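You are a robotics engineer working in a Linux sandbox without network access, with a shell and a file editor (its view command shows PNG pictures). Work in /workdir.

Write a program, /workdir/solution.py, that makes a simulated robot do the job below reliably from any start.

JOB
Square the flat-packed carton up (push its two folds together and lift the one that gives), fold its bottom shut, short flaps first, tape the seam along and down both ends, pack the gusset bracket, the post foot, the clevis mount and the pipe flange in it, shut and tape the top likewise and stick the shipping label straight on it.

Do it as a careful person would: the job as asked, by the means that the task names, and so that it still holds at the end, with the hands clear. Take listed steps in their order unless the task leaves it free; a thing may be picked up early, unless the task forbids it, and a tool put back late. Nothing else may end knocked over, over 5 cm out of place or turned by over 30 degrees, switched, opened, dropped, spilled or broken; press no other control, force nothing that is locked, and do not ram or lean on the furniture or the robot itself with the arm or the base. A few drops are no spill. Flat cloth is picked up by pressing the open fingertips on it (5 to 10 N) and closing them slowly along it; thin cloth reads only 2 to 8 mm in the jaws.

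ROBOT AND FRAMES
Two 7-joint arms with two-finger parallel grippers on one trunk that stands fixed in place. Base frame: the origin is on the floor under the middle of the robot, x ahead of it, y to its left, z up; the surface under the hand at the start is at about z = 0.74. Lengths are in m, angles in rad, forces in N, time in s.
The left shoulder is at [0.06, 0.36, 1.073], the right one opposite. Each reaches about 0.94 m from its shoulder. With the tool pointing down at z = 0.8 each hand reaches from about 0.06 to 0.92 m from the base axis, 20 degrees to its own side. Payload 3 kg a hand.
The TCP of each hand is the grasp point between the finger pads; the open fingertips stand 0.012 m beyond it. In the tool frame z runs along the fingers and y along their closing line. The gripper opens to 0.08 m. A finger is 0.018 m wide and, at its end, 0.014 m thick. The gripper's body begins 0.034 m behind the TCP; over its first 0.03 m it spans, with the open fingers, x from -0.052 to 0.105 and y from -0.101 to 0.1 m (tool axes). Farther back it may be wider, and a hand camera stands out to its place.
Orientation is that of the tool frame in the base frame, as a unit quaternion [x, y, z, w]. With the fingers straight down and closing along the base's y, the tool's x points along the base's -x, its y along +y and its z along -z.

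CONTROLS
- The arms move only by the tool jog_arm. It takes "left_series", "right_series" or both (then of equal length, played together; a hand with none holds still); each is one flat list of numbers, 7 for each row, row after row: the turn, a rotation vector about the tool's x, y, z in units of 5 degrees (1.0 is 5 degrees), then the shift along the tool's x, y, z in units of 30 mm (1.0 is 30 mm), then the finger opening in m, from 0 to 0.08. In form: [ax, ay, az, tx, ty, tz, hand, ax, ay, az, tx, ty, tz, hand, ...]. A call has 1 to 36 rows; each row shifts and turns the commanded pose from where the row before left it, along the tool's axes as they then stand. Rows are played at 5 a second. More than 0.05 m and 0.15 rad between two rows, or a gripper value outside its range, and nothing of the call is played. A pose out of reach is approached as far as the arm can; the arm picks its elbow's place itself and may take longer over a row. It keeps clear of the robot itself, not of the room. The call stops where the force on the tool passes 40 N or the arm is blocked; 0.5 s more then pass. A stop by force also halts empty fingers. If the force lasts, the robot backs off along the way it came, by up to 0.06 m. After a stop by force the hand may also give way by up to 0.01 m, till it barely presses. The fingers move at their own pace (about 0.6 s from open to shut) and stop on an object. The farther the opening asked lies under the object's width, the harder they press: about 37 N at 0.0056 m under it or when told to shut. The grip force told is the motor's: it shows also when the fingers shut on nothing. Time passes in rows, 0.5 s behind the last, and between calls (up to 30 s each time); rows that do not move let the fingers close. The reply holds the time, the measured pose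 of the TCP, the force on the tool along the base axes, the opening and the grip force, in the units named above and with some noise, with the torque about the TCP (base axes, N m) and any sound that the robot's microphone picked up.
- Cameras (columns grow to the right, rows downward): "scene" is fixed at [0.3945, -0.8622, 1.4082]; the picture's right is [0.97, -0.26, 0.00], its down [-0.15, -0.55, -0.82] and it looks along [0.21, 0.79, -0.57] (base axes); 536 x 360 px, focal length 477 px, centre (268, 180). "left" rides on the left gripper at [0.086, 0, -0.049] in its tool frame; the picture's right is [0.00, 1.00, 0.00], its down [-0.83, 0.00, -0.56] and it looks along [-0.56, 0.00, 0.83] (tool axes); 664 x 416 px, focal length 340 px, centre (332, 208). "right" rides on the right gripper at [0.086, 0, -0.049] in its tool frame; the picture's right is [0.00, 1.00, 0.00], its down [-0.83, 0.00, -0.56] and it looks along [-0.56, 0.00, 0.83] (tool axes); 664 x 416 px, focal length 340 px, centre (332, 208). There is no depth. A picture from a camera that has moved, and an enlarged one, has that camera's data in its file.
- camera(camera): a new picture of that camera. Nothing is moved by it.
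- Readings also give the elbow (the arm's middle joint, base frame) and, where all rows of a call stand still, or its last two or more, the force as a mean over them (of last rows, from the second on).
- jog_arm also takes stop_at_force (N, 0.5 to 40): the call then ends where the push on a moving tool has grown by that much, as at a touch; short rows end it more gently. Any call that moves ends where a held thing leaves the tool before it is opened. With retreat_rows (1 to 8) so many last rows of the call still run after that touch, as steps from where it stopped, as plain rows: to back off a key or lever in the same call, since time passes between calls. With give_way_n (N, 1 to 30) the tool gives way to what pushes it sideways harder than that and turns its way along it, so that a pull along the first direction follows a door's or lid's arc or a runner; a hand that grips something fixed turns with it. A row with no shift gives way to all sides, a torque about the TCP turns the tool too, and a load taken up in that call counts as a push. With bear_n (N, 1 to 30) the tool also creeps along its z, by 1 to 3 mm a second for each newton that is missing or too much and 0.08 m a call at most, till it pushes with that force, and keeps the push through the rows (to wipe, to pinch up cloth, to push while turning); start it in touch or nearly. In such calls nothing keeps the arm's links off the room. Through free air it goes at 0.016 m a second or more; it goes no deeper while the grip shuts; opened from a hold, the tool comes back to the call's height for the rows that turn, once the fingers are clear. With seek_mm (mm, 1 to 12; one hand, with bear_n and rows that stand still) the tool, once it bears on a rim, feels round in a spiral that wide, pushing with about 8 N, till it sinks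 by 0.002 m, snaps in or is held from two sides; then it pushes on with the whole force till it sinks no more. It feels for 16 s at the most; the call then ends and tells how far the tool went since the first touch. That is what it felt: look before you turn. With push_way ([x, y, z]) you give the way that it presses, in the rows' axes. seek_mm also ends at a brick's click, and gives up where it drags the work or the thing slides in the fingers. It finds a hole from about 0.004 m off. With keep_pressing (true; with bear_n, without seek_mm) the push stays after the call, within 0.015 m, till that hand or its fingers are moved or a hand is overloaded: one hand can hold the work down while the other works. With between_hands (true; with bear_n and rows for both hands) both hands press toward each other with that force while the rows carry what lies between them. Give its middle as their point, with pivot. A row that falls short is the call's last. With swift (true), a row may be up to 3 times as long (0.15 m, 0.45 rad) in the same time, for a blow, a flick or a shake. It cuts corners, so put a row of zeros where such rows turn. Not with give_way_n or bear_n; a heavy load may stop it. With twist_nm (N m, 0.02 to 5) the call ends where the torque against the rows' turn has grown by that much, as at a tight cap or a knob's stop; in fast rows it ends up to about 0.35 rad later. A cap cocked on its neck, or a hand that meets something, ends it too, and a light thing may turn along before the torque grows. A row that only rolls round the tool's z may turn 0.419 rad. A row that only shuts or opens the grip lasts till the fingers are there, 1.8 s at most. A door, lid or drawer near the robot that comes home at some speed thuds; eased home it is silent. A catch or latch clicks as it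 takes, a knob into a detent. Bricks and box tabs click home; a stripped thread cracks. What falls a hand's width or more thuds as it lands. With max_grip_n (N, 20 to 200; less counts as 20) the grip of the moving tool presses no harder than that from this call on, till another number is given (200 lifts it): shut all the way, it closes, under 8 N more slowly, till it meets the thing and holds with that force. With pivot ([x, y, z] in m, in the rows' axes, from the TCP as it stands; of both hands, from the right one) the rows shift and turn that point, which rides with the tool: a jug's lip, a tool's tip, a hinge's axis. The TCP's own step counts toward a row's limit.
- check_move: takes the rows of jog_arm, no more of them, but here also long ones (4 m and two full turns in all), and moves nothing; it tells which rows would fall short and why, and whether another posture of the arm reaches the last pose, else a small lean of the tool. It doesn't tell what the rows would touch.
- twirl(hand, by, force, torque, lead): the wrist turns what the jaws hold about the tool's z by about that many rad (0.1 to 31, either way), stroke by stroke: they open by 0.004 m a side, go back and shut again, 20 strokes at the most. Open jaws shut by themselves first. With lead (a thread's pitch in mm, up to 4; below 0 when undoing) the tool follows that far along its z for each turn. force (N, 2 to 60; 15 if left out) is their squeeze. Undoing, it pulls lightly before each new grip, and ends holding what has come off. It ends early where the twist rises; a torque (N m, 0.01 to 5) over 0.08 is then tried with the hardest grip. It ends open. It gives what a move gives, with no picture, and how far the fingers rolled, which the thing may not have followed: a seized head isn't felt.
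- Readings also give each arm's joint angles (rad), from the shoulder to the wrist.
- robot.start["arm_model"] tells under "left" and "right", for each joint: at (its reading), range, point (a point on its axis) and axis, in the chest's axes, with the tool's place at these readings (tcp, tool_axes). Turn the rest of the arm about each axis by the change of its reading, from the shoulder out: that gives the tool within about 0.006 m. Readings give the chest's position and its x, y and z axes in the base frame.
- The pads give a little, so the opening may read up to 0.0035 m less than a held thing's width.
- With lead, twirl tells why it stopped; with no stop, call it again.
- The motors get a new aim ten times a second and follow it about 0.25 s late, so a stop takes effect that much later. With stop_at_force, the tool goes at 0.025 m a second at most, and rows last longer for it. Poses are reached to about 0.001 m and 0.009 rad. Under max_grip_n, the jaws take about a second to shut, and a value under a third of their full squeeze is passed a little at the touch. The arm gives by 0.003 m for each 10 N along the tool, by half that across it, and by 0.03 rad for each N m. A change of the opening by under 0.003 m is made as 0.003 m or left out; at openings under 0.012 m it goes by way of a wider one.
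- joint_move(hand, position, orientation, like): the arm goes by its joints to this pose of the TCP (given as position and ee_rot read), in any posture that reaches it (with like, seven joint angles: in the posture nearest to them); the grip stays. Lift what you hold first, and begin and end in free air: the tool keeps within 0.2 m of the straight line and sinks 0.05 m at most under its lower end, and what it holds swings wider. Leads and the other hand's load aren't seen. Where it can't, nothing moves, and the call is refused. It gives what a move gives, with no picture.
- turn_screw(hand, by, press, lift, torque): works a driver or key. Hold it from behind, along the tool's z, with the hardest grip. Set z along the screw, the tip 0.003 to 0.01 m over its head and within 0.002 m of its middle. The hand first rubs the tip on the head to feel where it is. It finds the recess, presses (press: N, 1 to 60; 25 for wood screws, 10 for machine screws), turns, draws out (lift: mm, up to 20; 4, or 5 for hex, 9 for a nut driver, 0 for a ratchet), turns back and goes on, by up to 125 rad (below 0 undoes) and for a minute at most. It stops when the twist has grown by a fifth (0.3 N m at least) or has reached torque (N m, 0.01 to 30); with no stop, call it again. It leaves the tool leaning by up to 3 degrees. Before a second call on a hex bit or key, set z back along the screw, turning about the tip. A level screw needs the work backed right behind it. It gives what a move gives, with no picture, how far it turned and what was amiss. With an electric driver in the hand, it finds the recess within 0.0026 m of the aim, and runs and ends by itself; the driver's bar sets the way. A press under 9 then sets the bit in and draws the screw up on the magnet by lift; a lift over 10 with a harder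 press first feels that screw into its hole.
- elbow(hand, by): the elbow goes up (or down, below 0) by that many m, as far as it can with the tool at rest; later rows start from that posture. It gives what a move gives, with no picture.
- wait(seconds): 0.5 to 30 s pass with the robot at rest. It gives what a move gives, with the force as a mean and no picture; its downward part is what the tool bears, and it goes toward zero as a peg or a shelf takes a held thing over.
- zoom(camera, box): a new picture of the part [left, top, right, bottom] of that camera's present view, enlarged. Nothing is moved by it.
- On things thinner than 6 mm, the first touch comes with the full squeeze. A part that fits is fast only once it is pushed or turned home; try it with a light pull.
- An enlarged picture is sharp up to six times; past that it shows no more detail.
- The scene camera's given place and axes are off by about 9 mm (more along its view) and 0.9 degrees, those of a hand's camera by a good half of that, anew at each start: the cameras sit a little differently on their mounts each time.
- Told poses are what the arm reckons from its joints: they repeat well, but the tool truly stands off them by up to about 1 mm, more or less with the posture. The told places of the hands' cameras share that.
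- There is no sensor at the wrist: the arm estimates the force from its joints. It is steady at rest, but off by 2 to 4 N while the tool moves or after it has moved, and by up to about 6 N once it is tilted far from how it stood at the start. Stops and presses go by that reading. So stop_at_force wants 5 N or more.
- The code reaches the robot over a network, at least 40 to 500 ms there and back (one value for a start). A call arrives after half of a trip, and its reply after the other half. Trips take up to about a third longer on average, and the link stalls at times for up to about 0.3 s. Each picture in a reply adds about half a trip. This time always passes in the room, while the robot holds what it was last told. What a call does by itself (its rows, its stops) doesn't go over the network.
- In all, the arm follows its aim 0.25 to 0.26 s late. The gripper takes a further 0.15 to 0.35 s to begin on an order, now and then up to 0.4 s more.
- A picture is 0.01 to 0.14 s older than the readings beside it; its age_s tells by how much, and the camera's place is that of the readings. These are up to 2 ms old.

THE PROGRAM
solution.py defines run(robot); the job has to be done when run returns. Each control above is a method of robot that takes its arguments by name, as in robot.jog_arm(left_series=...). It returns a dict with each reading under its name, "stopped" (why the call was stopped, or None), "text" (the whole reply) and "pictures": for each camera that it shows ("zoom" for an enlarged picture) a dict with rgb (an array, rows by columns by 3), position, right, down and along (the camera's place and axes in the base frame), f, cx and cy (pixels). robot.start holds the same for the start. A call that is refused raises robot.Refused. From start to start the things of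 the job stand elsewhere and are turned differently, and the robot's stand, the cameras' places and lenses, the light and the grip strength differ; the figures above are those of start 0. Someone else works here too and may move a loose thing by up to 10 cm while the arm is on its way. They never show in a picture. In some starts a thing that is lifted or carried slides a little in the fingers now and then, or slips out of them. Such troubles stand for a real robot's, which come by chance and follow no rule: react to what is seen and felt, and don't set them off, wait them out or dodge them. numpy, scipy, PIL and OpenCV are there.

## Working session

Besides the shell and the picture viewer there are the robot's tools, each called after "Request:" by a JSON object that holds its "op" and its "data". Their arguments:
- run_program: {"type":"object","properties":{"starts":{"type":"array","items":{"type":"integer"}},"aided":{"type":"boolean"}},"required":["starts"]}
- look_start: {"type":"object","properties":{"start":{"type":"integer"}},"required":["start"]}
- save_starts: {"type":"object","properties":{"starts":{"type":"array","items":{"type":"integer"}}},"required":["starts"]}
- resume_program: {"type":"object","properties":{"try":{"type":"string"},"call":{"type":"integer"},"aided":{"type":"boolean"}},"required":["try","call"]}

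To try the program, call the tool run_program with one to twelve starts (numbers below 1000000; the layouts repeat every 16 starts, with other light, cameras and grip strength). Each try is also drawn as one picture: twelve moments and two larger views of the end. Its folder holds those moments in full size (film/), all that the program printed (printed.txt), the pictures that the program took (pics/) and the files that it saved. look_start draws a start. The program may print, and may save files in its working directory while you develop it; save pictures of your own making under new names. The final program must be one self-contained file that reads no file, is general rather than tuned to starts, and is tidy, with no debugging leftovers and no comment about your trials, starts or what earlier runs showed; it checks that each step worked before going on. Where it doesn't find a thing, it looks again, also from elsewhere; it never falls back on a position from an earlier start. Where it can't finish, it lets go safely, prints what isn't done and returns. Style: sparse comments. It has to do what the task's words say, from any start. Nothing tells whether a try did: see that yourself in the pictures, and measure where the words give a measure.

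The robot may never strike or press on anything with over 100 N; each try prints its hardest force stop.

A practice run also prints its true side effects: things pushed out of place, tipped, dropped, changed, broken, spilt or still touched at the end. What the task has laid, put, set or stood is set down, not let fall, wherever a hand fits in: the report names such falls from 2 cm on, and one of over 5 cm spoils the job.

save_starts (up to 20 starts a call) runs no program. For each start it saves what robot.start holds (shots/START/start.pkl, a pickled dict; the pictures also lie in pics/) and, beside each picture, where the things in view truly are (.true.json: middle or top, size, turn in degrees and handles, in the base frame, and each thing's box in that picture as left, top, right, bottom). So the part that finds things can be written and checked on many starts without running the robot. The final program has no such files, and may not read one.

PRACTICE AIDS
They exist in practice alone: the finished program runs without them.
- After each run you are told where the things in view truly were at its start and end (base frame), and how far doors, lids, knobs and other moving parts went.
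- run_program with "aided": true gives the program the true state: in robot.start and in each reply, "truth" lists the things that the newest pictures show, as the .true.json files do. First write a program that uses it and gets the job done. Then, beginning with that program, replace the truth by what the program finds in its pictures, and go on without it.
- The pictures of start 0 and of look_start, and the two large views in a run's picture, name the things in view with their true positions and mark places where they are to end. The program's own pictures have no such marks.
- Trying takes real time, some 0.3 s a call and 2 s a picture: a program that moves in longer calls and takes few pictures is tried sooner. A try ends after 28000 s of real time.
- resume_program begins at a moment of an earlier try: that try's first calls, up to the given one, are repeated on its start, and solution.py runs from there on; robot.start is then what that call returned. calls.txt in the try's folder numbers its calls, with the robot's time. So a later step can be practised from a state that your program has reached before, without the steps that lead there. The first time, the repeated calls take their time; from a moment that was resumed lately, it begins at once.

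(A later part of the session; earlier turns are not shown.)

```bash
cd /workdir && sed -n 330,660p src/40_job.py
```

```text
        """Draws the flat carton to where both its folds are free; it lags behind the hand's turn."""
        goal, yaw = self.opening_place, self.lying[2]
        self.hands.withdraw()
        self.draw(flat_middle(self.lying) + .015 * Z, flat_middle(goal), down(yaw + 90), 1.3 * (goal[2] - yaw))
        self.look_at_lying(vec(*goal, 2))

    def unfold(self):
        """Pushes the folds together and lifts the right one, past square, as the card springs back."""
        hands, turn = self.hands, rot(Z, self.lying[2] + 90)
        fold = at_height(self.lying, TABLE)

        def poses(corner, squeeze=.012, lift=0.):
            tilt = np.clip(corner - 42, 11, 33)
            left = vec(0, -squeeze / 2, max(.004, .0015 + .018 * sin(tilt)) + lift)
            right = vec(0, .001 + squeeze / 2 - LONG - SHORT * cos(corner), .0093 + SHORT * sin(corner) + lift)
            return {'left': by_tip(fold + turn @ left, turn @ rot(X, -tilt) @ down(-90), vec(-.009, 0, .012), .05),
                    'right': by_tip(fold + turn @ right, turn @ rot(X, 18) @ down(-90), vec(.009, 0, .012), .05)}

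        hands.above(**poses(0, -.016))
        hands.both(poses(0, -.016, .03))
        hands.both(poses(0, -.016), step=.008)
        hands.both(poses(0), step=.005)
        corners = *range(4, 85, 4), *range(78, 31, -6)
        hands.both(*[poses(corner, lift=np.clip(corner - 32, 0, 8) * .0004) for corner in corners], step=.012)
        hands.go(step=.02, **{hand: (hands.aim[hand][0] + turn @ vec(0, .02 * side, .01),) for hand, side in SIDE.items()})
        self.look_at_lying(vec(*self.lying[:3], 36))

    def open_up(self):
        self.look_at_lying(self.lying)
        if self.lying[3] < 25:
            for _ in range(5):
                if apart(self.lying, self.opening_place) > .02 or abs(self.lying[2] - self.opening_place[2]) > 6:
                    self.slide_flat()
            self.unfold()
        if self.lying[3] < 25:
            raise Trouble('the carton has not opened')
        self.stand_up()

    def stand_up(self):
        """Takes the carton by the upper of its bottom flaps and stands it bottom up on the work place."""
        hands, (_, _, yaw, corner) = self.hands, self.lying
        along, depth = along_fold(self.lying), rot(Z, yaw) @ Y
        point = (at_height(self.lying, TABLE + 1.5 * BOARD + SHORT * sin(corner) + .012)
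                 + along * (SHORT * cos(corner) + LONG / 2 - .04) - depth * (HALF_WALL + .055))
        axes = rot(Z, yaw) @ rot(X, 62) @ down()
        hands.above(right=(point - .05 * depth, axes, .07))
        hands.go(right=(point - .055 * depth + .005 * Z,))
        hands.go(right=[(point - .005 * Z,), (point, axes, .035)], step=.02)
        hands.grip(right=0)
        try:
            if not hands.holds('right', BOARD):
                raise Trouble('the flap is not gripped')
            goal = self.work + rot(Z, WORK_YAW) @ vec(SHORT * cos(corner) / 2 - .04, SHORT * sin(corner) / 2, TABLE + .232)
            hands.go(right=[(point + .08 * Z,), (point + .17 * Z, rot(Z, yaw) @ rot(X, 35) @ down()),
                            (goal + .04 * Z, down(WORK_YAW))], step=.025, turn=6)
            hands.go(right=(goal - .015 * Z,), step=.006, feel=6)
        finally:
            hands.grip(right=.05)
            hands.go(right=(hands.aim['right'][0] - .07 * hands.aim['right'][1][:, 2],))

    def shear(self):
        """Holds the two short flaps and bends the corners past square and back."""
        hands, box = self.hands, self.box

        def pose(hand, share, corner, lean=10, out=.056, opening=0.):
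            side, yaw = -SIDE[hand], box.yaw + (WORK_YAW - 4 - box.yaw) * share
            turn = rot(Z, yaw + corner - 90)
            point = (box.centre + (self.work - box.centre) * share + rot(Z, yaw) @ vec(side * LONG / 2, 0, box.rim - BOARD)
                     + turn @ vec(side * (BOARD / 2 + out * sin(lean)), 0, out * cos(lean)))
            return point, turn @ rot(Y, side * lean) @ down(90 * side), opening

        def go(step, *way):
            hands.both(*[{hand: pose(hand, *point) for hand in HANDS} for point in way], step=step, turn=6)

        hands.above(**{hand: pose(hand, 0, box.corner, 0, .15, .05) for hand in reversed(HANDS)})
        go(.025, (0, box.corner, 0, .056, .05))
        try:
            go(.02, (0, box.corner, 0, .056, .02), *[(0, box.corner, 0)] * 2, (0, box.corner))
            if not all(hands.holds(hand, BOARD) for hand in HANDS):
                raise Trouble('the short flaps are not gripped')
            go(.02, *[(share, box.corner + (130 - box.corner) * share) for share in np.linspace(0, 1, 13)])
            go(.002, *[(1, 142)] * 3)
            go(.02, *[(1, corner) for corner in np.linspace(142, 94, 7)])
        finally:
            hands.grip(left=.04, right=.04)
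        go(.02, (1, 94, 10, .13, .04))

    def out_of_square(self, pictures=None):
        box = self.box
        return ((not 86 < box.corner < 98 or apart(box.centre, self.work) > .025 or abs(box.yaw - WORK_YAW) > 7)
                and 'the carton does not stand square on the work place')

    def bend_square(self):
        self.work_on_box(self.shear, lambda: [Box(0, *self.work[:2], WORK_YAW, 90, *self.box.values()[4:]), self.box],
                         self.out_of_square)

    def square_up(self):
        self.attempt(self.open_up, times=4)
        self.look_at_box(Box(0, *self.work[:2], WORK_YAW, self.lying[3]))
        self.bend_square()

    # ------------------------------------------------------------ the flaps

    def spread(self, sides, far):
        """Bends two opposite flaps outward so far that they stay out of the hands' way."""
        hands, box = self.hands, self.box

        def pose(side, angle, out, gap, lean):
            lean = {FAR: .6 * lean, BACK: min(lean, 13)}.get(side, lean)
            return box.on_flap(side, max(0, box.flaps[side]) if angle is None else angle, out, gap, lean, face=-1)

        def poses(angle, out, gap=0., lean=15):
            return {hand: pose(side, angle, out, gap, lean) for hand, side in zip(HANDS, sides)}

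        hands.above(**poses(None, .15, .01, 18))
        hands.both(poses(None, .11, .006, 18), poses(None, .058, .006, 18), step=.03)
        hands.both(*[poses(-angle, .055, lean=15 + max(0, angle - 90) / 4) for angle in np.linspace(0, far, 14)], step=.012)
        hands.both(*[poses(-angle, .055) for angle in (100, 80, 50, 30)], poses(-10, .15, lean=20), step=.02)

    def fold_short_flaps(self):
        hands, box = self.hands, self.box
        ways = {}
        for hand, side, lean in (('left', NEAR, 24), ('right', FAR, 9)):
            def pose(angle, out, more=0.):
                return box.on_flap(side, angle, under_flap(angle, lean, out) + more, lean=lean)
            first = min(box.flaps[side], 20) - np.interp(box.flaps[side], (-69, 0), (7, 14))
            ways[hand] = ([pose(first, .065, .025), pose(first, .065, .003)],
                          [pose(angle, .06 - max(angle, 0) * .00012) for angle in np.linspace(first, 120, 18)],
                          [pose(angle, .047) for angle in (90, 65, 40)] + [pose(10, .15)])
        hands.above(**{hand: way[0][0] for hand, way in ways.items()})
        for k, step in enumerate((.03, .012, .02)):
            hands.go(step=step, **{hand: way[k] for hand, way in ways.items()})

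    def fold_long_flaps(self):
        """The left hand holds the short flaps under the front one, then folds the back one and stays on the seam."""
        hands, box = self.hands, self.box

        def front(angle, out=.06, more=0.):
            return box.on_flap(FRONT, angle, under_flap(angle, 32, out) + more, lean=32, along=-.06, opening=.04)

        def back(angle, out=.06, more=0., gap=0.):
            lean = np.interp(angle, (0, 80), (22, 0))
            axes = rot(Z, box.yaw) @ rot(X, -lean) @ rot(Y, -20) @ down()
            point, upright, _ = box.on_flap(BACK, angle, under_flap(angle, lean, out) + more, gap, along=-.075)
            return by_tip(point + upright @ PAD, axes, PAD + .032 * Y, .05)

        def behind(pose, side):
            first = min(box.flaps[side], 10) - 7
            return [pose(first + 16, more=.05), pose(first, more=.02), pose(first, more=.003)]

        def arc(pose, side, end):
            angles = np.linspace(min(box.flaps[side], 10) - 5, end, 15)
            return [pose(angle, .066 - max(0, angle + 20) * .00022) for angle in angles]

        def over(along, across, above):
            return by_tip(box.at(along, across, above), down(box.yaw - 90), PAD, .08)

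        hands.above(right=front(-25, .2), left=over(0, .048, .15))
        hands.go(step=.03, left=over(0, .048, .07 if box.flaps[BACK] < 0 else .1), right=behind(front, FRONT))
        if box.flaps[BACK] < 0:
            hands.go(step=.008, left=over(0, .048, .0055))
        hands.go(step=.012, right=arc(front, FRONT, 60))
        hands.go(step=.02, left=[over(0, .055, .09), over(-.02, .14, .13)], right=[front(60, .049), front(75, .045)])
        hands.go(step=.004, right=front(85, .043))
        hands.go(step=.03, left=[back(-30, .17)] + behind(back, BACK))
        hands.go(step=.012, left=arc(back, BACK, 75))
        hands.go(step=.004, left=[back(85, .045), back(90, .045, gap=-.005)])
        hands.go(step=.02, right=[front(60), front(0, .15)])

    def spread_until(self, sides, far):
        self.work_on_box(lambda: self.spread(sides, far), lambda: [self.box.having(-far / 2, *sides), self.box],
                         lambda _: max(self.box.flaps[side] for side in sides) > 20 - far / 2 and 'a flap is not spread')

    def shut_short_flaps(self):
        self.work_on_box(self.fold_short_flaps, lambda: [self.box.having(60, NEAR, FAR), self.box],
                         lambda _: min(self.box.flaps[NEAR], self.box.flaps[FAR]) < 30 and 'a short flap is not folded')

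    # ------------------------------------------------------------ taping

    def look_for_gun(self):
        """Gives what the gun rests on: its plate, as it should, its hub or its edge."""
        def find(pictures):
            for under, finder in (('plate', find_gun), ('hub', find_overturned_gun), ('edge', find_standing_gun)):
                place = finder(pictures if under == 'edge' else pictures[-1:])
                if place is not None:
                    return place, under
            return None

        near = ('right', at_height(self.gun, 1.1) - .14 * X, at_height(self.gun, TABLE), 0)
        far = ('right', vec(.72, -.6, 1.18), vec(.76, -.3, TABLE), 90)
        self.gun, under = self.seek('tape gun', find, [near, *RIGHT_VIEWS, *WIDE_VIEWS, far, LEFT_VIEWS[0]])
        return under

    def restore_gun(self):
        """Finds the gun, and puts it back as it lay if it has left its place."""
        for _ in range(10):
            under = self.look_for_gun()
            turn = wrap(self.gun_rest[2] - self.gun[2])
            slack, roll = (1, GUN_ROLL) if under == 'plate' else (2, GUN_ROLL * (1, -1, 1))
            astray = apart(self.gun, self.gun_rest) > .015 * slack or abs(turn) > 8 * slack
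            if under == 'plate' and not astray:
                return
            try:
                if under == 'edge':
                    self.draw_gun(*placed([vec(0, 0, .112), vec(.07, 0, .112)], *self.gun), 0, 0)
                elif astray:
                    self.draw_gun(*(placed([roll], *place)[0] for place in (self.gun, self.gun_rest)), turn, .08)
                else:
                    self.turn_gun_over()
            except Trouble as trouble:
                print('Interrupted:', trouble)
            self.gun = self.gun_rest
            self.look_at_box(self.box)
        raise Trouble('the tape gun is not in its place')

    def draw_gun(self, start, end, turn, opening):
        heights, arm = relief(self.crates, self.box.solids()), self.hands.arms['right']

        def ease(axes):
            pose = by_tip(start, axes, FINGERTIP, opening)
            return arm.reaches(*pose[:2]) and arm.reaches(at_height(pose[0], 1), axes), min(headroom(heights, pose), 0)

        yaws = sorted((yaw for yaw in range(-75, 200, 15) if -80 < yaw + turn < 200), key=lambda yaw: abs(yaw + turn / 2))
        self.draw(start, end, max((down(yaw) @ rot(Y, -lean) for lean in (0, 20) for yaw in yaws), key=ease), turn, opening)

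    def turn_gun_over(self):
        """Held loosely by the end of its handle, the gun swings through the fingers and is laid on its other side."""
        hands, yaw = self.hands, min(self.gun_rest[2], 0)

        def arc(place, side, turn, angles):
            return [(placed([vec(.153 - .29 * cos(angle), .017 * side, .29 * sin(angle))], *place)[0], down(place[2] + turn))
                    for angle in angles]

        lifting = arc(self.gun, 1, 0, range(7, 68, 5))
        laying = arc((min(self.gun_rest[0], .69), self.gun_rest[1], yaw), -1, 180, range(77, 6, -5))
        hands.above(right=(*lifting[0], .05))
        hands.go(right=shifted(lifting[0], .04 * Z))
        hands.go(right=lifting[0], step=.01, feel=10)
        hands.limit_grip('right', 20)
        try:
            hands.go(right=[(None, None, 0)] * 8)
            if not hands.holds('right', HANDLE):
                raise Trouble('the tape gun is not gripped')
            top = at_height(laying[2][0], 1.13)
            hands.go(right=lifting + [(top,), (top, down(yaw + 90)), (top, down(yaw + 90) @ rot(Y, -65))], step=.02, turn=5)
            hands.go(right=[(top, down(yaw + 90)), (top, laying[0][1])] + laying, step=.015, turn=5)
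        finally:
            hands.grip(right=.05)
            hands.limit_grip('right', 200)
        hands.go(right=(hands.aim['right'][0] + .15 * Z,))

    def gun_grip(self, place):
        pose = placed([GUN_GRIP], *place)[0], down(place[2]) @ rot(Y, GUN_TILT), .05
        return shifted(pose, np.clip(.002 - headroom(relief(self.crates, []), pose), 0, .012) * Z, .05)

    def take_gun(self):
        """Gives the roller's place in the frame of a tool that stands square to the gun."""
        hands = self.hands
        pose = self.gun_grip(self.gun)
        hands.swing('right', at_height(pose[0], 1.02), pose[1])
        hands.go(right=[shifted(pose, .1 * Z, .08)] * 3)
        place, found = refit(GUN_RED, self.gun, [hands.picture('right')], Picture.scarlet)
        if found < .35 or apart(place, self.gun) > .012:
            raise Trouble('the tape gun is not where it was')
        self.gun, pose = place, self.gun_grip(place)
        hands.go(right=shifted(pose, .04 * Z, .05))
        hands.go(right=pose, step=.01, feel=10)
        hands.grip(right=0)
        if not hands.holds('right', HANDLE) or hands.pose('right')[0][2] > pose[0][2] + .005:
            hands.grip(right=.05)
            raise Trouble('the tape gun is not gripped')
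        return down(place[2]).T @ (placed([GUN_ROLLER], *place)[0] - hands.aim['right'][0])

    def turning_way(self):
        """The roller's poses, close over the table, as the gun is rolled on to its edge and then stood on end by the carton."""
        start, end = placed([GUN_ROLLER], *self.gun_rest)[0], self.box.at(.14, -.17)
        return [(at_height(start + (end - start) * share, TABLE + .06),
                 rot(Z, np.interp(share, (.2, .75), (self.gun_rest[2], self.box.yaw))) @ rot(Y, pitch) @ rot(X, roll) @ down())
                for share, roll, pitch in ((.2, 10, 0), (.5, 45, 3), (.75, 80, 22), (1, 90, 90))]

    def raise_gun(self):
        """Turns the gun roller down and gives its droop in the fingers."""
        hands, way = self.hands, self.turning_way()
        hands.go(right=(hands.aim['right'][0] + .055 * Z,), step=.02)
        hands.go(right=way + way[-1:] * 2, tip=rot(Y, -GUN_TILT) @ GUN_NOSE, turn=6)
        hands.raise_elbow('right')
        droop = gun_droop(hands.picture('right'))
        if not hands.holds('right', HANDLE) or droop is None or not -24 < droop < 14:
            raise Trouble('the tape gun has slipped')
        return droop

    def run_tape(self, roller, droop):
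        """Up the far wall, along the seam and down the near wall, where tilting the gun cuts the tape."""
        hands, box = self.hands, self.box
        ahead, shift, roller = rot(Z, box.yaw) @ X, np.zeros(3), rot(Y, droop) @ roller
        grip, width = hands.reply['right_finger_force'], hands.opening('right')

        def roll(step, *way):
            hands.go(right=[(box.at(along, 0, above) + shift, rot(Z, box.yaw) @ rot(Y, -lean) @ frame(Y, X) @ rot(Y, -droop))
                            for along, above, lean in way], tip=roller, step=step, turn=4 if step < .02 else 6)

        def press_on_wall(along, above, lean, depth):
            """Until the arm gives way, or the gun prises the fingers apart, by some millimetres at the roller."""
            inward = -np.sign(along) * ahead
            for _ in range(4):
                roll(.003, (along, above, lean))
                give = (by_tip(*hands.aim['right'][:2], -roller)[0] - by_tip(*hands.pose('right'), -roller)[0]) @ inward
                give += np.clip((hands.opening('right') - width) / .016 * abs(hands.aim['right'][1][2] @ roller), 0, depth)
                shift[:] += inward * (depth - give)
                if give > .6 * depth:
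                    return

        def climb(lean):
            """Presses harder until the tape is heard to take, and starts again unless it pays out on the way up."""
            for depths in ((.0055, .0065, .0075), (.009, .0105), (.0105,)):
                rips = hands.rips
                for depth in depths:
                    if hands.rips == rips:
                        press_on_wall(.118, -.041, lean, depth)
                rips = hands.rips
                roll(.004, (.118, .019, lean))
                if hands.rips > rips:
                    return
                roll(.008, (.135, .019, lean), (.135, -.041, lean), (.129, -.041, lean))
            raise Trouble('the tape has not taken')

        def press_on_top(unloaded):
            for _ in range(6):
                roll(.002, (.099, .015, 8))
                load = hands.force('right')[2] - unloaded
                if 4 < load < 15:
```

```bash
cd /workdir && sed -n 660,981p src/40_job.py
```

```text
                if 4 < load < 15:
                    return
                shift[2] += np.clip((load - 9) / 3500, -.002, .004)
            raise Trouble('the roller does not meet the top')

        def on_back_flap(gap):
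            return shifted(box.on_flap(BACK, 90, .024, gap, lean=40), at_height(shift, 0), .08)

        # A weak grip needs a short lever at the walls.
        far, near = np.interp(grip, (20, 28), (-48, -28)), np.interp(grip, (20, 28), (80, 66))
        roll(.02, (.14, -.041, -12), (.133, -.041, -28), (.129, -.041, far))
        unloaded = hands.force('right')[2]
        try:
            if gun_has_slid(hands.picture('right')):
                raise Trouble('the tape gun has slid down in the fingers')
            climb(far)
            roll(.003, (.114, .02, -10), (.104, .02, 8))
            press_on_top(unloaded)
            roll(.004, (.045, .015, 8))
            hands.go(left=[(box.at(-.08, 0, .04),), (box.at(-.09, .1, .06),), (box.at(-.05, .12, .06), on_back_flap(0)[1]),
                           on_back_flap(.02)], step=.03)
            hands.go(left=on_back_flap(-.0032), step=.004)
            roll(.006, (-.096, .016, 15))
            shift[2] = 0
            roll(.003, (-.109, .018, 25), (-.121, .015, 40), (-.127, .006, 55), (-.126, -.002, near - 8), (-.122, -.004, near))
            press_on_wall(-.114, -.004, near, .005)
            roll(.004, (-.114, -.04, near))
            roll(.003, (-.115, -.041, 60), (-.116, -.042, 47), (-.118, -.042, 40))
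            roll(.008, (-.151, -.037, 40))
        finally:
            self.tear_off(roller)

    def tear_off(self, roller):
        """Takes the gun up and away while the left hand still holds the carton."""
        hands, box = self.hands, self.box
        along, _, above = rot(Z, box.yaw).T @ (by_tip(*hands.pose('right'), -roller)[0] - box.at(0, 0))
        along = np.sign(along) * max(abs(along), .14) if above < .008 else along
        upright = rot(Z, box.yaw) @ rot(Y, -15 * (along < 0)) @ frame(Y, X)
        hands.go(right=[(box.at(along, 0, above),), (box.at(along, 0, .04), upright), (box.at(min(along, .1), -.06, .12),)],
                 tip=roller, step=.025, turn=6)

    def put_gun_back(self):
        hands, yaw = self.hands, self.gun_rest[2]
        hands.go(left=(hands.aim['left'][0] - .06 * hands.aim['left'][1][:, 2],), step=.02)
        hands.withdraw('left')
        if not hands.holds('right', HANDLE):
            return
        hands.raise_elbow('right')
        slide, way = .11 * gun_has_slid(hands.picture('right')) * X, self.turning_way()[::-1]
        point, nose = self.gun_grip(self.gun_rest)[0] + down(yaw) @ slide, GUN_NOSE - slide
        way[0] = self.box.at(.12, -.16, .02), rot(Z, self.box.yaw) @ rot(Y, -45) @ frame(Y, X)
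        hands.go(right=way + [by_tip(point + .045 * Z, down(yaw), -nose)] * 2, tip=nose, step=.035, turn=6)
        droop = gun_droop(hands.picture('right'))
        hands.go(right=(point + .02 * Z, down(yaw) @ rot(Y, -np.clip(10 if droop is None else droop, -GUN_TILT, 10))), step=.015)
        hands.go(right=(point - .005 * Z,), step=.004, feel=6)
        hands.grip(right=.05)
        hands.go(right=(point + .15 * Z,))

    def shut_and_tape(self):
        self.restore_gun()
        self.restore_box()
        self.fold_long_flaps()
        self.box = self.box.having(90, *SIDES)
        self.follow_box(self.side_view('right', self.box.at(0, 0, -.05)))
        roller = self.take_gun()
        try:
            self.run_tape(roller, self.raise_gun())
        finally:
            self.attempt(self.put_gun_back)

    def untaped(self, pictures):
        box = self.box
        if min(box.flaps[FRONT], box.flaps[BACK]) < 50:
            return 'the long flaps are not held shut'
        seam = [(along, .002) for along in np.linspace(-.09, .09, 7)]
        if not np.any([tape_shows(picture, box, seam) for picture in pictures], axis=0).all():
            return 'the seam is not taped all along'
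        for picture, end in zip(pictures, (-1, 1)):
            if tape_shows(picture, box, [(end * (LONG / 2 + BOARD), -below) for below in (.015, .022, .03)]).sum() < 2:
                return 'the tape does not go down both ends'
        return None

    def shut(self):
        self.shut_short_flaps()
        self.work_on_box(self.shut_and_tape, lambda: [self.box.having(90, *SIDES), self.box.having(45, *SIDES), self.box],
                         self.untaped, times=7)
        with contextlib.suppress(Trouble):    # it is seen to again before its next use and at the end
            self.restore_gun()
        self.restore_box()

    def shut_bottom(self):
        self.spread_until((BACK, FRONT), 110)
        if self.out_of_square():
            self.bend_square()
        self.shut()

    # ------------------------------------------------------------ turning over and packing

    def take_by_walls(self, point, roll):
        hands, yaw = self.hands, self.box.yaw
        hands.above(**clamp(point, yaw, roll, .03))
        for gap, step in ((.02, .03), (.004, .006), (-.003, .003)):
            hands.both(clamp(point, yaw, roll, gap), step=step, turn=6)

    def shift_box(self):
        """Slides the carton back to the work place between both hands."""
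        box = self.box
        start, goal = (at_height(point, box.middle + .015) for point in (box.centre, self.work))
        self.take_by_walls(start, 0)
        self.hands.both(*[clamp(start + (goal - start) * share, box.yaw + (WORK_YAW - box.yaw) * share, 0, -.003)
                          for share in np.linspace(0, 1, 8)], step=.01, turn=4)
        self.hands.both(clamp(goal, WORK_YAW, 0, .004), clamp(goal, WORK_YAW, 0, .025), step=.005)

    def astray(self, pictures=None):
        box = self.box
        return (apart(box.centre, self.work) > .03 or abs(box.yaw - WORK_YAW) > 12) and 'the carton is not on the work place'

    def restore_box(self):
        def expected():
            return Box(self.box.turns, *self.work[:2], WORK_YAW, *self.box.values()[3:]), self.box

        if self.astray() and min(self.box.flaps[FRONT], self.box.flaps[BACK]) > 0:
            self.work_on_box(self.shift_box, expected, self.astray)

    def quarter_turn(self):
        """The right hand turns the carton a quarter, far end down, about a fingertip of the left one."""
        hands, box = self.hands, self.box
        start, goal, roll = at_height(box.centre, box.middle), at_height(self.work, TABLE + LONG / 2 + BOARD), 55
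        if box.turns:
            start += rot(Z, box.yaw) @ vec(-.037, 0, .01)
            goal, roll = self.work + rot(Z, WORK_YAW) @ vec(.01, 0, TABLE + .089), 80

        def poses(point, share, gap=-.003):
            return clamp(point, box.yaw + (WORK_YAW - box.yaw) * share, 90 * share - roll, gap)

        self.take_by_walls(start, -roll)
        hands.both(*[poses(at_height(start + (goal - start) * share, TABLE + .18), share) for share in np.linspace(0, 1, 16)],
                   poses(goal + .01 * Z, 1), step=.015, turn=6)
        hands.both(poses(goal - .001 * Z, 1), step=.004)
        hands.both(poses(goal, 1, .004), poses(goal, 1, .025), step=.005)

    def turn_upright(self):
        def expected():
            states = [Box(n, *self.work[:2], WORK_YAW, 90, *(STRAIGHT if n else SHUT)) for n in range(3)]
            return sorted(states, key=lambda box: abs(box.turns - self.box.turns - .9))

        self.work = self.packing_place
        while self.box.turns < 2:
            turns = self.box.turns
            self.work_on_box(self.quarter_turn, expected, lambda _: self.box.turns <= turns and 'the carton has not turned')

    def pack_part(self, name):
        hands, kind = self.hands, self.kinds[name]
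        self.clear_way(name)
        grip = self.choose_grip(name, self.parts[name], self.heights(name, self.box), 'packing')
        self.take_part(name, grip)
        self.follow_box(hands.picture('right'))
        box = self.box
        self.carry(name, (self.parts[name][2] + grip[0], box.yaw - 90), grip[1], box.at(*kind.slot), box.rim + .095,
                   rot(rot(Z, box.yaw) @ Y, -12 * np.sign(kind.slot[0])))
        hands.go(left=(box.at(*kind.slot, .01),), step=.025)
        hands.go(left=(box.at(*kind.slot, -.053),), step=.005, feel=6)
        if hands.pose('left')[0][2] > box.rim - .012:
            raise Trouble(f'the {name} does not go down into the carton')
        hands.grip(left=kind.width + .01)
        self.leave_part(.12)
        del self.parts[name]
        if not self.has_come_in(name):
            raise Trouble(f'the {name} is not in the carton')

    def metal_inside(self):
        """The share of the carton's floor that is hidden by metal, seen from above."""
        box = self.box
        picture = self.hands.view('left', box.at(0, 0, .27), box.at(0, 0), box.yaw - 90)
        floor = np.array([[box.at(along, across, -.085) for along in np.linspace(-.1, .1, 60)]
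                          for across in np.linspace(-.07, .07, 42)])
        return picture.sample(picture.plain(), picture.project(floor)).mean()

    def has_come_in(self, name):
        before, self.filled = self.filled, self.metal_inside()
        if self.filled > before + .03:
            self.packed.append(name)
        return name in self.packed

    def drag_box(self, goal):
        """Slides the open carton toward the goal with the right hand's fingertips against the inside of a wall."""
        hands, box = self.hands, self.box
        side = min(SIDES, key=lambda side: abs(wrap(heading(goal - box.centre) - box.yaw - side)))
        half, sign = ((SHORT if side % 180 else LONG) - BOARD) / 2, 1 if side in (FAR, BACK) else -1
        turn = rot(Z, box.yaw + side)
        ahead, aside, _ = turn.T @ (goal - box.centre)
        shift = turn @ vec(ahead, np.clip(aside, -.045 * ahead / half, .045 * ahead / half), 0)

        def inside(out, above, share):
            yaw = box.yaw + (WORK_YAW - box.yaw) * share
            point = box.at(0, 0, above) + shift * share + rot(Z, yaw + side) @ X * out
            return by_tip(point, down(yaw + side % 180) @ rot(Y, -15 * sign), FINGERTIP - .009 * sign * X, .08)

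        hands.above(right=inside(half - .035, .1, 0))
        hands.go(right=inside(half - .035, -.025, 0), step=.02)
        hands.go(right=[inside(half, -.025, 0), inside(half, -.025, 1)], step=.008)
        hands.go(right=[inside(half - .035, -.025, 1), inside(half - .035, .1, 1)], step=.02)

    def move_open_box(self, goal):
        def off(pictures=None):
            return apart(self.box.centre, goal) > .025 and 'the open carton has not got to its place'

        if off():
            self.work_on_box(lambda: self.drag_box(goal),
                             lambda: [Box(2, *goal[:2], WORK_YAW, *self.box.values()[3:]), self.box], off, times=4)

    def fetch_out(self, names):
        """Slides the carton aside to get at parts that lie close beside it, and back again."""
        self.move_open_box(self.work - .08 * Y)
        self.look_for_parts(LEFT_VIEWS)
        for name in names:
            self.handle(self.clear_way, name)
        self.move_open_box(self.work)
        self.filled = self.metal_inside()

    def pack(self):
        self.turn_upright()
        self.spread_until((BACK, FRONT), 135)
        self.spread_until((NEAR, FAR), 135)
        self.move_open_box(self.work)
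        self.filled = self.metal_inside()
        self.pack_parts()
        self.look_at_box(self.box)
        self.move_open_box(self.work)

    def pack_parts(self):
        for again in range(3):
            names = [name for name in PARTS if name not in self.packed]
            if again:
                self.fetch_out(names)
            for name in names:
                with contextlib.suppress(Trouble):
                    self.handle(self.pack_part, name)
            if len(self.packed) == len(PARTS):
                return
        raise Trouble('not all the parts are in the carton')

    # ------------------------------------------------------------ the label

    def take_label(self):
        hands = self.hands
        near = ('left', at_height(self.label, 1.04) - .15 * X, at_height(self.label, CRATE_TOP), 0)
        self.label = self.seek('label', find_label, [near] + LEFT_VIEWS)
        axes, ahead = slant(self.label[2]), rot(Z, self.label[2]) @ X
        pose = by_tip(at_height(self.label, CRATE_TOP + .0005) - .041 * ahead, axes, FINGERTIP, .04)
        hands.swing('left', pose[0] - .08 * ahead + .2 * Z, axes, elbow=30)
        hands.go(left=shifted(pose, -.06 * ahead, .04), step=.03)
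        hands.go(left=pose, step=.01)
        for forward, up, opening in ((.002, .004, .02), (.005, .012, .006), (.006, .015, 0), (.006, .015, 0)):
            with contextlib.suppress(Trouble):    # the label comes and goes at the pads, and tugs, till they are shut
                hands.go(left=shifted(pose, forward * ahead + up * Z, opening), step=.004)
        hands.go(left=shifted(pose, .04 * Z), step=.006)
        hands.go(left=shifted(pose, .15 * Z), step=.008)
        if refit(LABEL, self.label, [hands.picture('left')], Picture.paper)[1] > .5:
            hands.grip(left=.04)
            raise Trouble('the label is still on its feeder')

    def lay_label(self):
        """Its free end touches first and is pressed on by the right hand before the left lets go."""
        hands, box = self.hands, self.box
        across, ahead = LABEL_ACROSS, rot(Z, box.yaw) @ X

        def held(angle, length=.096):
            return by_tip(box.at(.057 - length * cos(angle), across, .002 + length * sin(angle)), slant(box.yaw), FINGERTIP)

        def finger(along, above):
            return by_tip(box.at(along, across, .0135 + above), rot(Z, box.yaw) @ rot(Y, 20) @ down(180), PAD, .035)

        hands.go(left=shifted(held(55), .04 * Z), step=.03)
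        hands.go(left=[held(angle) for angle in range(55, 29, -5)] + [held(angle, .095) for angle in (25, 20, 15, 12)], step=.005)
        hands.swing('right', box.at(.15, -.1, .22), finger(0, 0)[1])
        hands.go(right=[finger(.07, .08), finger(.045, .01)], step=.02)
        hands.go(right=[finger(.045, -.004), finger(.045, .006), finger(.015, .006), finger(.015, -.004)], step=.003)
        hands.grip(left=.012)
        point = hands.aim['left'][0]
        hands.go(left=[(point - .02 * ahead,), (point - .05 * ahead + .01 * Z,)], step=.004)
        hands.go(left=(point + rot(Z, box.yaw) @ vec(-.11, .1, .11),), step=.03)
        for along in (-.015, -.045):
            hands.go(right=[finger(along + .03, .01), finger(along, .01), finger(along, -.004)], step=.004)
        hands.go(right=finger(-.04, .1), step=.02)

    def stick_label(self):
        self.attempt(self.take_label)
        self.lay_label()
        pictures, box = self.look_at_box(self.box), self.box
        label = [LABEL[0] + (box.rim + .002 - CRATE_TOP) * Z]
        place, found = refit(label, (*box.at(0, LABEL_ACROSS)[:2], box.yaw), pictures, Picture.plain, (16, 10, 6, 4, 3))
        if found < .35 or abs(place[2] - box.yaw) > 6:
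            raise Trouble('the label does not lie straight on the carton')

    def let_go(self):
        """Puts down a gun that is still held, and takes both hands clear."""
        hands = self.hands
        with contextlib.suppress(Trouble):
            hands.withdraw()
        with contextlib.suppress(Trouble):
            if hands.holds('right', HANDLE) and hands.aim['right'][2] == 0:
                self.put_gun_back()
                hands.withdraw()

    def steps(self):
        return [('finding the things', self.survey), ('making room', self.make_room), ('squaring the carton up', self.square_up),
                ('shutting and taping the bottom', self.shut_bottom), ('packing the parts', self.pack),
                ('shutting and taping the top', self.shut), ('sticking the label on', self.stick_label),
                ('putting the tape gun back', lambda: self.attempt(self.restore_gun))]


def run(robot):
    job = Job(robot)
    steps = job.steps()
    try:
        while steps:
            steps[0][1]()
            steps.pop(0)
    except (Trouble, robot.Refused) as trouble:
        print(f'Stopped: {trouble}. Not done: {"; ".join(name for name, _ in steps)}.')
    job.let_go()
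```

```bash
cd /workdir && cat src/10_base.py src/30_robot.py src/28_box.py
```

```text
"""Squares up a flat-packed carton, tapes its bottom, packs four parts, tapes its top and labels it."""
import contextlib
import itertools
import re

import cv2
import numpy as np
from scipy.spatial.transform import Rotation

X, Y, Z = np.eye(3)
HANDS = ('left', 'right')
SIDE = {'left': 1, 'right': -1}
TABLE = .74


class Trouble(Exception):
    """A step did not come out as it should."""


# ---------------------------------------------------------------- geometry (angles in degrees)

def vec(*values):
    return np.array(values, float)


def unit(v):
    return np.asarray(v, float) / np.linalg.norm(v)


def sin(angle):
    return np.sin(np.radians(angle))


def cos(angle):
    return np.cos(np.radians(angle))


def heading(v):
    return np.degrees(np.arctan2(v[1], v[0]))


def wrap(angle, period=360):
    return (angle + period / 2) % period - period / 2


def rot(axis, angle):
    k = np.cross(np.eye(3), axis)
    return np.eye(3) + sin(angle) * k + (1 - cos(angle)) * k @ k


def frame(z, y):
    z = unit(z)
    y = unit(y - z * np.dot(y, z))
    return np.column_stack([np.cross(y, z), y, z])


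def down(yaw=0):
    """Fingers straight down; at yaw 0 they close along y and the camera is on the robot's side."""
    return rot(Z, yaw) @ np.diag([-1., 1, -1])


def at_height(p, z):
    return vec(p[0], p[1], z)


def apart(first, second):
    return np.hypot(*np.subtract(first[:2], second[:2]))


def block(xs, ys, zs):
    return np.array(list(itertools.product(xs, ys, zs)), float)


def cylinder(x, y, radius, zs):
    return np.array([(x + radius * cos(a), y + radius * sin(a), z) for a in range(0, 360, 15) for z in zs])


def placed(solids, x, y, yaw):
    turn = rot(Z, yaw).T
    return [solid @ turn + (x, y, TABLE) for solid in solids]


# ---------------------------------------------------------------- arms and hands

SAFE = 1.07
JOINT_ROOM = vec(.1, .1, .1, .15, .1, .3, .5)
CAMERA_PLACE = vec(.086, 0, -.049)
CAMERA_AXES = np.column_stack([Y, unit((-.8275, 0, -.5614)), unit((-.5614, 0, .8275))])


class Arm:
    def __init__(self, model, chest, swing):
        self.home, self.limits, self.swing = vec(*model['at']), np.array(model['range']), swing
        self.points, self.axes = np.add(model['point'], chest), np.array([unit(axis) for axis in model['axis']])
        self.tcp, self.tool = np.add(model['tcp'], chest), Rotation.from_matrix(np.transpose(model['tool_axes'])).as_matrix()

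    def forward(self, angles):
        turn, shift, points, axes = np.eye(3), np.zeros(3), [], []
        steps = Rotation.from_rotvec(self.axes * (angles - self.home)[:, None]).as_matrix()
        for point, axis, step in zip(self.points, self.axes, steps):
            points.append(turn @ point + shift)
            axes.append(turn @ axis)
            turn, shift = turn @ step, shift + turn @ (point - step @ point)
        return turn @ self.tcp + shift, turn @ self.tool, np.array(points), np.array(axes)

    def approach(self, point, tool, angles, swing):
        """Joint angles for the pose, with the elbow leaning right by swing, and the miss that is left."""
        for _ in range(60):
            tcp, now, points, axes = self.forward(angles)
            line = unit(points[5] - points[0])
            side = unit(np.cross(line, Z))
            normal = side * cos(swing) - np.cross(side, line) * sin(swing)
            elbow = np.r_[np.cross(axes[:3], points[3] - points[:3]) @ normal, 0, 0, 0, 0]
            slopes = np.vstack([np.cross(axes, tcp - points).T, .3 * axes.T, .3 * elbow])
            miss = np.r_[point - tcp, .3 * Rotation.from_matrix(tool @ now.T).as_rotvec(),
                         .3 * (points[0] - points[3]) @ normal]
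            if abs(miss).max() < 3e-4:
                break
            step = np.linalg.solve(slopes.T @ slopes + 3e-4 * np.eye(7), slopes.T @ miss)
            angles = np.clip(angles + step * min(1, .25 / (abs(step).max() + 1e-9)), *self.limits.T)
        return angles, np.linalg.norm(miss[:6])

    def posture(self, point, tool, swing=None):
        swing = self.swing if swing is None else swing
        tries = [self.approach(point, tool, vec(0, .5, 0, 2, 0, 1.2, wrist), swing) for wrist in (0, -2.4, 1.4)]
        return min(tries, key=lambda t: max(t[1], .002) + 1e-4 * (abs(t[0][6] + .785) + abs(t[0][4])))

    def reaches(self, point, tool, wrist=None):
        """Whether the pose is reached with ease and, if wrist is given, with the last joint wound about that far."""
        angles, miss = self.posture(point, tool)
        return (miss < .001 and angles[3] > .6 and (abs(angles[:, None] - self.limits).min(axis=1) > JOINT_ROOM).all()
                and (wrist is None or abs(np.degrees(angles[6]) - wrist) < 100))

    def within_reach(self, point, tool):
        """The point, or one nearer to the middle of the arm's range where it would fall short of it."""
        inward = at_height(self.points[0] - point, 0)
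        for _ in range(8):
            if self.posture(point, tool)[1] < .001:
                break
            point = point + .02 * unit(inward) * np.sign(np.linalg.norm(inward) - .5)
        return point


def between(first, second, share):
    """The pose a share of the way from the first to the second, with the second's opening."""
    turn = Rotation.from_matrix(first[1].T @ second[1]).as_rotvec()
    return first[0] + (second[0] - first[0]) * share, first[1] @ Rotation.from_rotvec(turn * share).as_matrix(), second[2]


def by_tip(point, axes, tip, opening=None):
    return point - axes @ tip, axes, opening


def shifted(pose, shift, opening=None):
    return pose[0] + shift, pose[1], opening


class Hands:
    """Moves the hands through poses (point, axes, opening); what is None or left out stays as it is."""

    def __init__(self, robot):
        self.robot, self.reply = robot, robot.start
        self.arms = {hand: Arm(robot.start['arm_model'][hand], robot.start['chest position'], swing)
                     for hand, swing in zip(HANDS, (0, 25))}
        self.cameras = {hand: Camera() for hand in HANDS}
        self.aim = {hand: (*self.pose(hand), .08) for hand in HANDS}
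        self.divide, self.safe = -.15, SAFE
        self.rips = 0

    def pose(self, hand):
        return vec(*self.reply[hand + '_position']), Rotation.from_quat(self.reply[hand + '_ee_rot']).as_matrix()

    def force(self, hand):
        return vec(*self.reply[hand + '_force'])

    def opening(self, hand):
        return self.reply[hand + '_opening']

    def holds(self, hand, width):
        return max(width - .005, width * .4) < self.opening(hand) < width + .004

    def go(self, step=.045, turn=8, tip=np.zeros(3), feel=None, bear=None, hitches=0, **ways):
        """The tool point `tip` goes by rows of at most step and turn. Gives True where it ended at a felt touch."""
        ways = {hand: way if isinstance(way, list) else [way] for hand, way in ways.items()}
        last = {hand: by_tip(*self.aim[hand][:2], -tip, self.aim[hand][2]) for hand in ways}
        rows = {hand: [] for hand in ways}
        for k in range(max(map(len, ways.values()))):
            goal, count = {}, 1
            for hand, way in ways.items():
                given = (*way[min(k, len(way) - 1)], None, None)
                goal[hand] = tuple(old if new is None else new for old, new in zip(last[hand], given))
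                distance = np.linalg.norm(goal[hand][0] - last[hand][0])
                angle = Rotation.from_matrix(last[hand][1].T @ goal[hand][1]).magnitude()
                needed = max(distance / step, np.degrees(angle) / turn, (distance + angle * np.linalg.norm(tip)) / .048)
                count = max(count, int(np.ceil(needed - 1e-6)))
            for hand in ways:
                steps = [between(last[hand], goal[hand], (n + 1) / count) for n in range(count)]
                rows[hand] += [by_tip(point, axes, tip, opening) for point, axes, opening in steps]
            last = goal
        options = {name: value for name, value in (('stop_at_force', feel), ('bear_n', bear)) if value}
        return self.play(rows, options, hitches)

    def play(self, rows, options, hitches):
        """Where an arm falls a little short of a row, the rest is played from where it got."""
        part = {hand: way[:36] for hand, way in rows.items()}
        series = {hand + '_series': self.series(hand, way) for hand, way in part.items()}
        self.reply = self.robot.jog_arm(**series, **options)
        text, stopped, played = self.reply['text'], self.reply['stopped'], min(map(len, part.values()))
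        self.rips += ''.join(re.findall(r'heard:.*', text)).count('rip')
        hitch = re.search(r'(?:stopped in row|out of reach.*?row) (\d+).*', text)
        played = min(played, int(hitch[1])) if hitch else played
        for hand, way in part.items():
            unsure = hitch or stopped or 'bear_n' in options
            self.aim[hand] = (*self.pose(hand), way[played - 1][2]) if unsure else way[-1]
        if 'as much as was asked' in text:
            return True
        if 'left the tool' in text:
            raise Trouble('what was held has left the fingers')
        if hitch or stopped:
            behind = max(np.linalg.norm(self.aim[hand][0] - way[played - 1][0]) for hand, way in part.items())
            lagging = hitch and re.search('blocked|out of reach', hitch[0]) and 'outside' not in hitch[0]
            if not lagging or behind > .035 or hitches > 5:
                raise Trouble(hitch[0] if hitch else stopped)
        rest = {hand: way[played:] for hand, way in rows.items() if way[played:]}
        return bool(rest) and self.go(step=.049, turn=8.4, feel=options.get('stop_at_force'), bear=options.get('bear_n'),
                                      hitches=hitches + bool(hitch), **rest)

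    def series(self, hand, way):
        numbers = []
        for (point, axes, _), (goal, turned, opening) in zip([self.aim[hand]] + way, way):
            turn = np.degrees(Rotation.from_matrix(axes.T @ turned).as_rotvec())
            numbers += [*turn / 5, *axes.T @ (goal - point) / .03, min(opening, .08)]
        return [float(number) for number in numbers]

    def both(self, *way, **options):
        """Moves the two hands through a way of {hand: pose}."""
        return self.go(**{hand: [poses[hand] for poses in way] for hand in HANDS}, **options)

    def limit_grip(self, hand, force):
        series = self.series(hand, [self.aim[hand]])
        self.reply = self.robot.jog_arm(**{hand + '_series': series}, max_grip_n=force)

    def grip(self, **openings):
        self.go(**{hand: [(None, None, opening)] * 3 for hand, opening in openings.items()})

    def by_joints(self, hand, point, axes, angles):
        """Gives False, and moves nothing, where no way is found."""
        try:
            self.reply = self.robot.joint_move(hand=hand, position=point.tolist(), like=angles.tolist(),
                                               orientation=Rotation.from_matrix(axes).as_quat().tolist())
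        except self.robot.Refused:
            return False
        self.aim[hand] = (*(self.pose(hand) if self.reply['stopped'] else (point, axes)), self.aim[hand][2])
        if self.reply['stopped']:
            raise Trouble(self.reply['stopped'])
        return True

    def swing(self, hand, point, axes, elbow=None):
        """A move by the joints through free air, if need be by way of postures in between."""
        arm, start = self.arms[hand], vec(*self.reply[hand + '_joint angles'])
        angles, miss = arm.posture(point, axes, elbow)
        for share in (.25, .5, .75, None):
            if self.by_joints(hand, point, axes, angles):
                return
            if share is None or miss > .003:
                raise Trouble(f'the {hand} arm finds no way')
            midway = start + (angles - start) * share
            tcp, tool = arm.forward(midway)[:2]
            self.by_joints(hand, at_height(tcp, max(tcp[2], self.safe + .03)), tool, midway)

    def raise_elbow(self, hand):
        """Brings an elbow that has sunk outward back up, which keeps the wrist from stretching."""
        arm = self.arms[hand]
        rise = arm.forward(arm.posture(*self.pose(hand))[0])[2][3, 2] - self.reply[hand + '_elbow'][2]
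        if rise > .015:
            with contextlib.suppress(self.robot.Refused):
                self.reply = self.robot.elbow(hand=hand, by=float(rise))

    def beside(self, hand, point, room=.22):
        side = SIDE[hand]
        return vec(point[0], self.divide + side * max(side * (point[1] - self.divide), room), max(point[2], self.safe))

    def withdraw(self, *hands, room=.22):
        """Straight up, then out to each hand's own side."""
        points = {hand: self.aim[hand][0] for hand in hands or HANDS}
        ways = {hand: [(at_height(point, max(point[2], self.safe - .02)),), (self.beside(hand, point, room),)]
                for hand, point in points.items() if np.linalg.norm(self.beside(hand, point, room) - point) > .005}
        try:
            if ways:
                self.go(**ways)
        except Trouble:
            for hand in ways:
                self.swing(hand, self.beside(hand, self.aim[hand][0], room), self.aim[hand][1])

    def above(self, **poses):
        self.withdraw(*poses)
        for hand in set(HANDS) - set(poses):
            self.withdraw(hand, room=.38)
        for hand, pose in poses.items():
            self.swing(hand, self.arms[hand].within_reach(self.beside(hand, pose[0]), pose[1]), pose[1])
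        self.go(**{hand: (at_height(pose[0], max(pose[0][2], self.safe - .02)), *pose[1:]) for hand, pose in poses.items()})

    def picture(self, hand):
        return Picture(self.robot.camera(camera=hand)['pictures'][hand], self.cameras[hand])

    def view(self, hand, eye, target, yaw):
        """A picture of the target from the eye, or from as near to it as the arm gets with ease."""
        shoulder = at_height(self.arms[hand].points[0], eye[2])
        for _ in range(12):
            axes = frame(target - eye, rot(Z, yaw) @ Y)
            axes = np.column_stack([axes[:, 1], -axes[:, 0], axes[:, 2]]) @ CAMERA_AXES.T
            point = eye - axes @ CAMERA_PLACE
            if self.arms[hand].reaches(point, axes):
                break
            eye = eye + .025 * unit(shoulder - eye)
        self.swing(hand, point, axes)
        self.go(**{hand: [(None, None, .08)] * 2})
        return self.picture(hand)


# ---------------------------------------------------------------- the standing carton and the room round it

PAD = vec(0, 0, .003)
FINGERTIP = vec(0, 0, .012)


class Box:
    """The opened carton. It stands bottom up (0), on its end (1) or upright (2), by the quarter turns made."""

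    def __init__(self, turns, x, y, yaw, corner=90., *flaps):
        self.turns, self.centre, self.yaw, self.corner = turns, vec(x, y, 0), yaw, corner
        self.flaps = dict(zip(SIDES, np.clip(flaps or STRAIGHT, -85, 95)))
        self.middle = TABLE + (FLAP + HALF_WALL, LONG / 2 + BOARD, HALF_WALL + BOARD / 2)[turns]
        self.rim = self.middle + HALF_WALL + .0008

    def values(self):
        return vec(*self.centre[:2], self.yaw, self.corner, *self.flaps.values())

    def having(self, angle, *sides):
        box = Box(self.turns, *self.values())
        box.flaps.update(dict.fromkeys(sides, angle))
        return box

    def solids(self):
        axes = rot(Z, self.yaw) @ rot(Y, -90 * (self.turns == 1))
        solids = carton_solids(self.corner, self.flaps.values(), SHUT if self.turns else STRAIGHT)
        return [solid @ axes.T + at_height(self.centre, self.middle) for solid in solids]

    def at(self, along, across, above=0.):
        return self.centre + rot(Z, self.yaw) @ vec(along, across, self.rim + above)

    def on_flap(self, side, angle, out, gap=0., lean=20, opening=.06, along=0., face=1):
        """Both fingertips against a flap at this angle, `out` from its hinge, on its outer face (1) or inner (-1)."""
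        turn = rot(Z, self.yaw + side + 180)
        half, lower = (LONG / 2, BOARD) if side in (NEAR, FAR) else (SHORT / 2, 0)
        point = vec(-half - BOARD / 2, along, self.rim - lower) + rot(Y, angle) @ vec(-face * (.012 + gap), 0, out)
        return by_tip(self.centre + turn @ point, turn @ rot(Y, -lean) @ down(), PAD, opening)


def clamp(point, yaw, roll, gap):
    """Two fingertips of the right hand and one of the left at the carton's long walls, either side of the point."""
    turn, level = rot(Z, yaw), rot(Y, 70) @ down()
    across = turn @ Y * (SHORT / 2 + BOARD + gap)
    return {'right': by_tip(point - across, turn @ rot(Y, roll) @ rot(Z, -90) @ level, vec(.009, 0, .012), .06),
            'left': by_tip(point + across, turn @ rot(Z, 102) @ level, vec(.009, -.012, .012), 0)}


def card_middle(pictures, z):
    """The middle of the largest patch that every picture shows as card on the level z."""
    card = from_above(pictures, Picture.card, z)
    card = (card.min(axis=0).filled(0) > .5) & (card.count(axis=0) > 1)
    patches = cv2.connectedComponents(card.astype('u1'))[1]
    largest = patches == np.bincount(patches.ravel(), minlength=2)[1:].argmax() + 1
    return MAP[largest].mean(axis=0) if largest.any() else vec(0, 0)


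def find_lying(pictures, expected):
    def fitted(start):
        guess = rough_fit(lying_carton, start, (.08, .08, 25, 35), pictures, Picture.card)
        return fit(lying_carton, guess, (.02, .02, 5, 10), pictures, Picture.card)

    results = [fitted(expected)]
    if results[0][1] < .6:
        shift = card_middle(pictures, TABLE + .01) - flat_middle(expected)[:2]
        results.append(fitted(expected + (*shift, 0, 0)))
    return best_of(results, .6)


def find_box(pictures, expected):
    """The expected states are tried where they are expected and then where the card shows."""
    def fitted(turns, start):
        def shape(*values):
            return Box(turns, *values).solids()
        guess = rough_fit(shape, start, (.06, .06, 20, 30 * (turns == 0), 70, 70, 70, 70), pictures, Picture.card)
        values, found = fit(shape, guess, (.02, .02, 5, 10, 10, 10, 10, 10), pictures, Picture.card)
        return Box(turns, *values), found

    results = []
    for box in expected:
        results.append(fitted(box.turns, box.values()))
        if results[-1][1] > .85:
            break
    if best_of(results, .6) is None:
        results = [fitted(box.turns, vec(*card_middle(pictures, box.middle), box.yaw + turn, *box.values()[3:]))
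                   for box in expected[:2] for turn in (0, -45, 45)]
    return best_of(results, .6)


def tape_shows(picture, box, spots):
    """For each spot (along, above) on the carton's centre line, whether it is redder or shinier than the card beside it."""
    lanes = -.01, 0, .01, -.05, -.04, .04, .05
    pixels = picture.project(np.array([[box.at(along, across, above) for across in lanes] for along, above in spots]))
    samples = np.array([picture.sample(image, pixels) for image in (picture.red, picture.light, picture.warm)])
    red, light, warm = np.median(samples[..., :3], axis=2) - np.median(samples[..., 3:], axis=2)
    return (red + .15 * np.clip(light, 0, .25) > .05) | (warm > .16)


def under_flap(angle, lean, out):
    """How far from the hinge the fingertips must stay for the fingers to clear the edge of a spread flap."""
    wedge = -angle - lean
    return max(out, FLAP - (.012 * cos(wedge) - .0085) / sin(wedge)) if wedge > 3 else out


def relief(crates, solids):
    """The heights of everything on the table, a little widened."""
    heights = np.where(crates, CRATE_TOP, TABLE)
    for solid in solids:
        heights = np.maximum(heights, stencil([solid], MAP[0, 0], heights.shape) * solid[:, 2].max())
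    return cv2.dilate(heights, np.ones((3, 3)))


def clearance(heights):
    """How far each cell is from the nearest thing."""
    return cv2.distanceTransform((heights <= TABLE).astype('u1'), cv2.DIST_L2, 3) * CELL


def hand_points(opening, margin=0.):
    """Points on the underside of a hand, in its tool frame."""
    across, both = np.linspace(-.1 - margin, .1 + margin, 21), vec(-1, 1)
    return np.vstack([block((-.022 - margin, 0, .022 + margin), across, [-.036]),
                      block(both * (.033 + margin), across, (-.052, -.1)),
                      block([-.052 - margin], (-.017, 0, .017), [-.04]),
                      block((.06, .075, .09, .105 + margin), (-.022, 0, .022), (-.035, -.06, -.08)),
                      block((-.009, .009), np.outer(both, opening / 2 + vec(0, .007, .014 + margin)).ravel(), [.012]),
                      block((-.01, .01), both * (opening / 2 + .021 + margin), [-.02])])


def headroom(heights, pose, margin=.003):
    points = hand_points(pose[2], margin) @ pose[1].T + pose[0]
    return np.min(points[:, 2] - heights[cell(points)])
```

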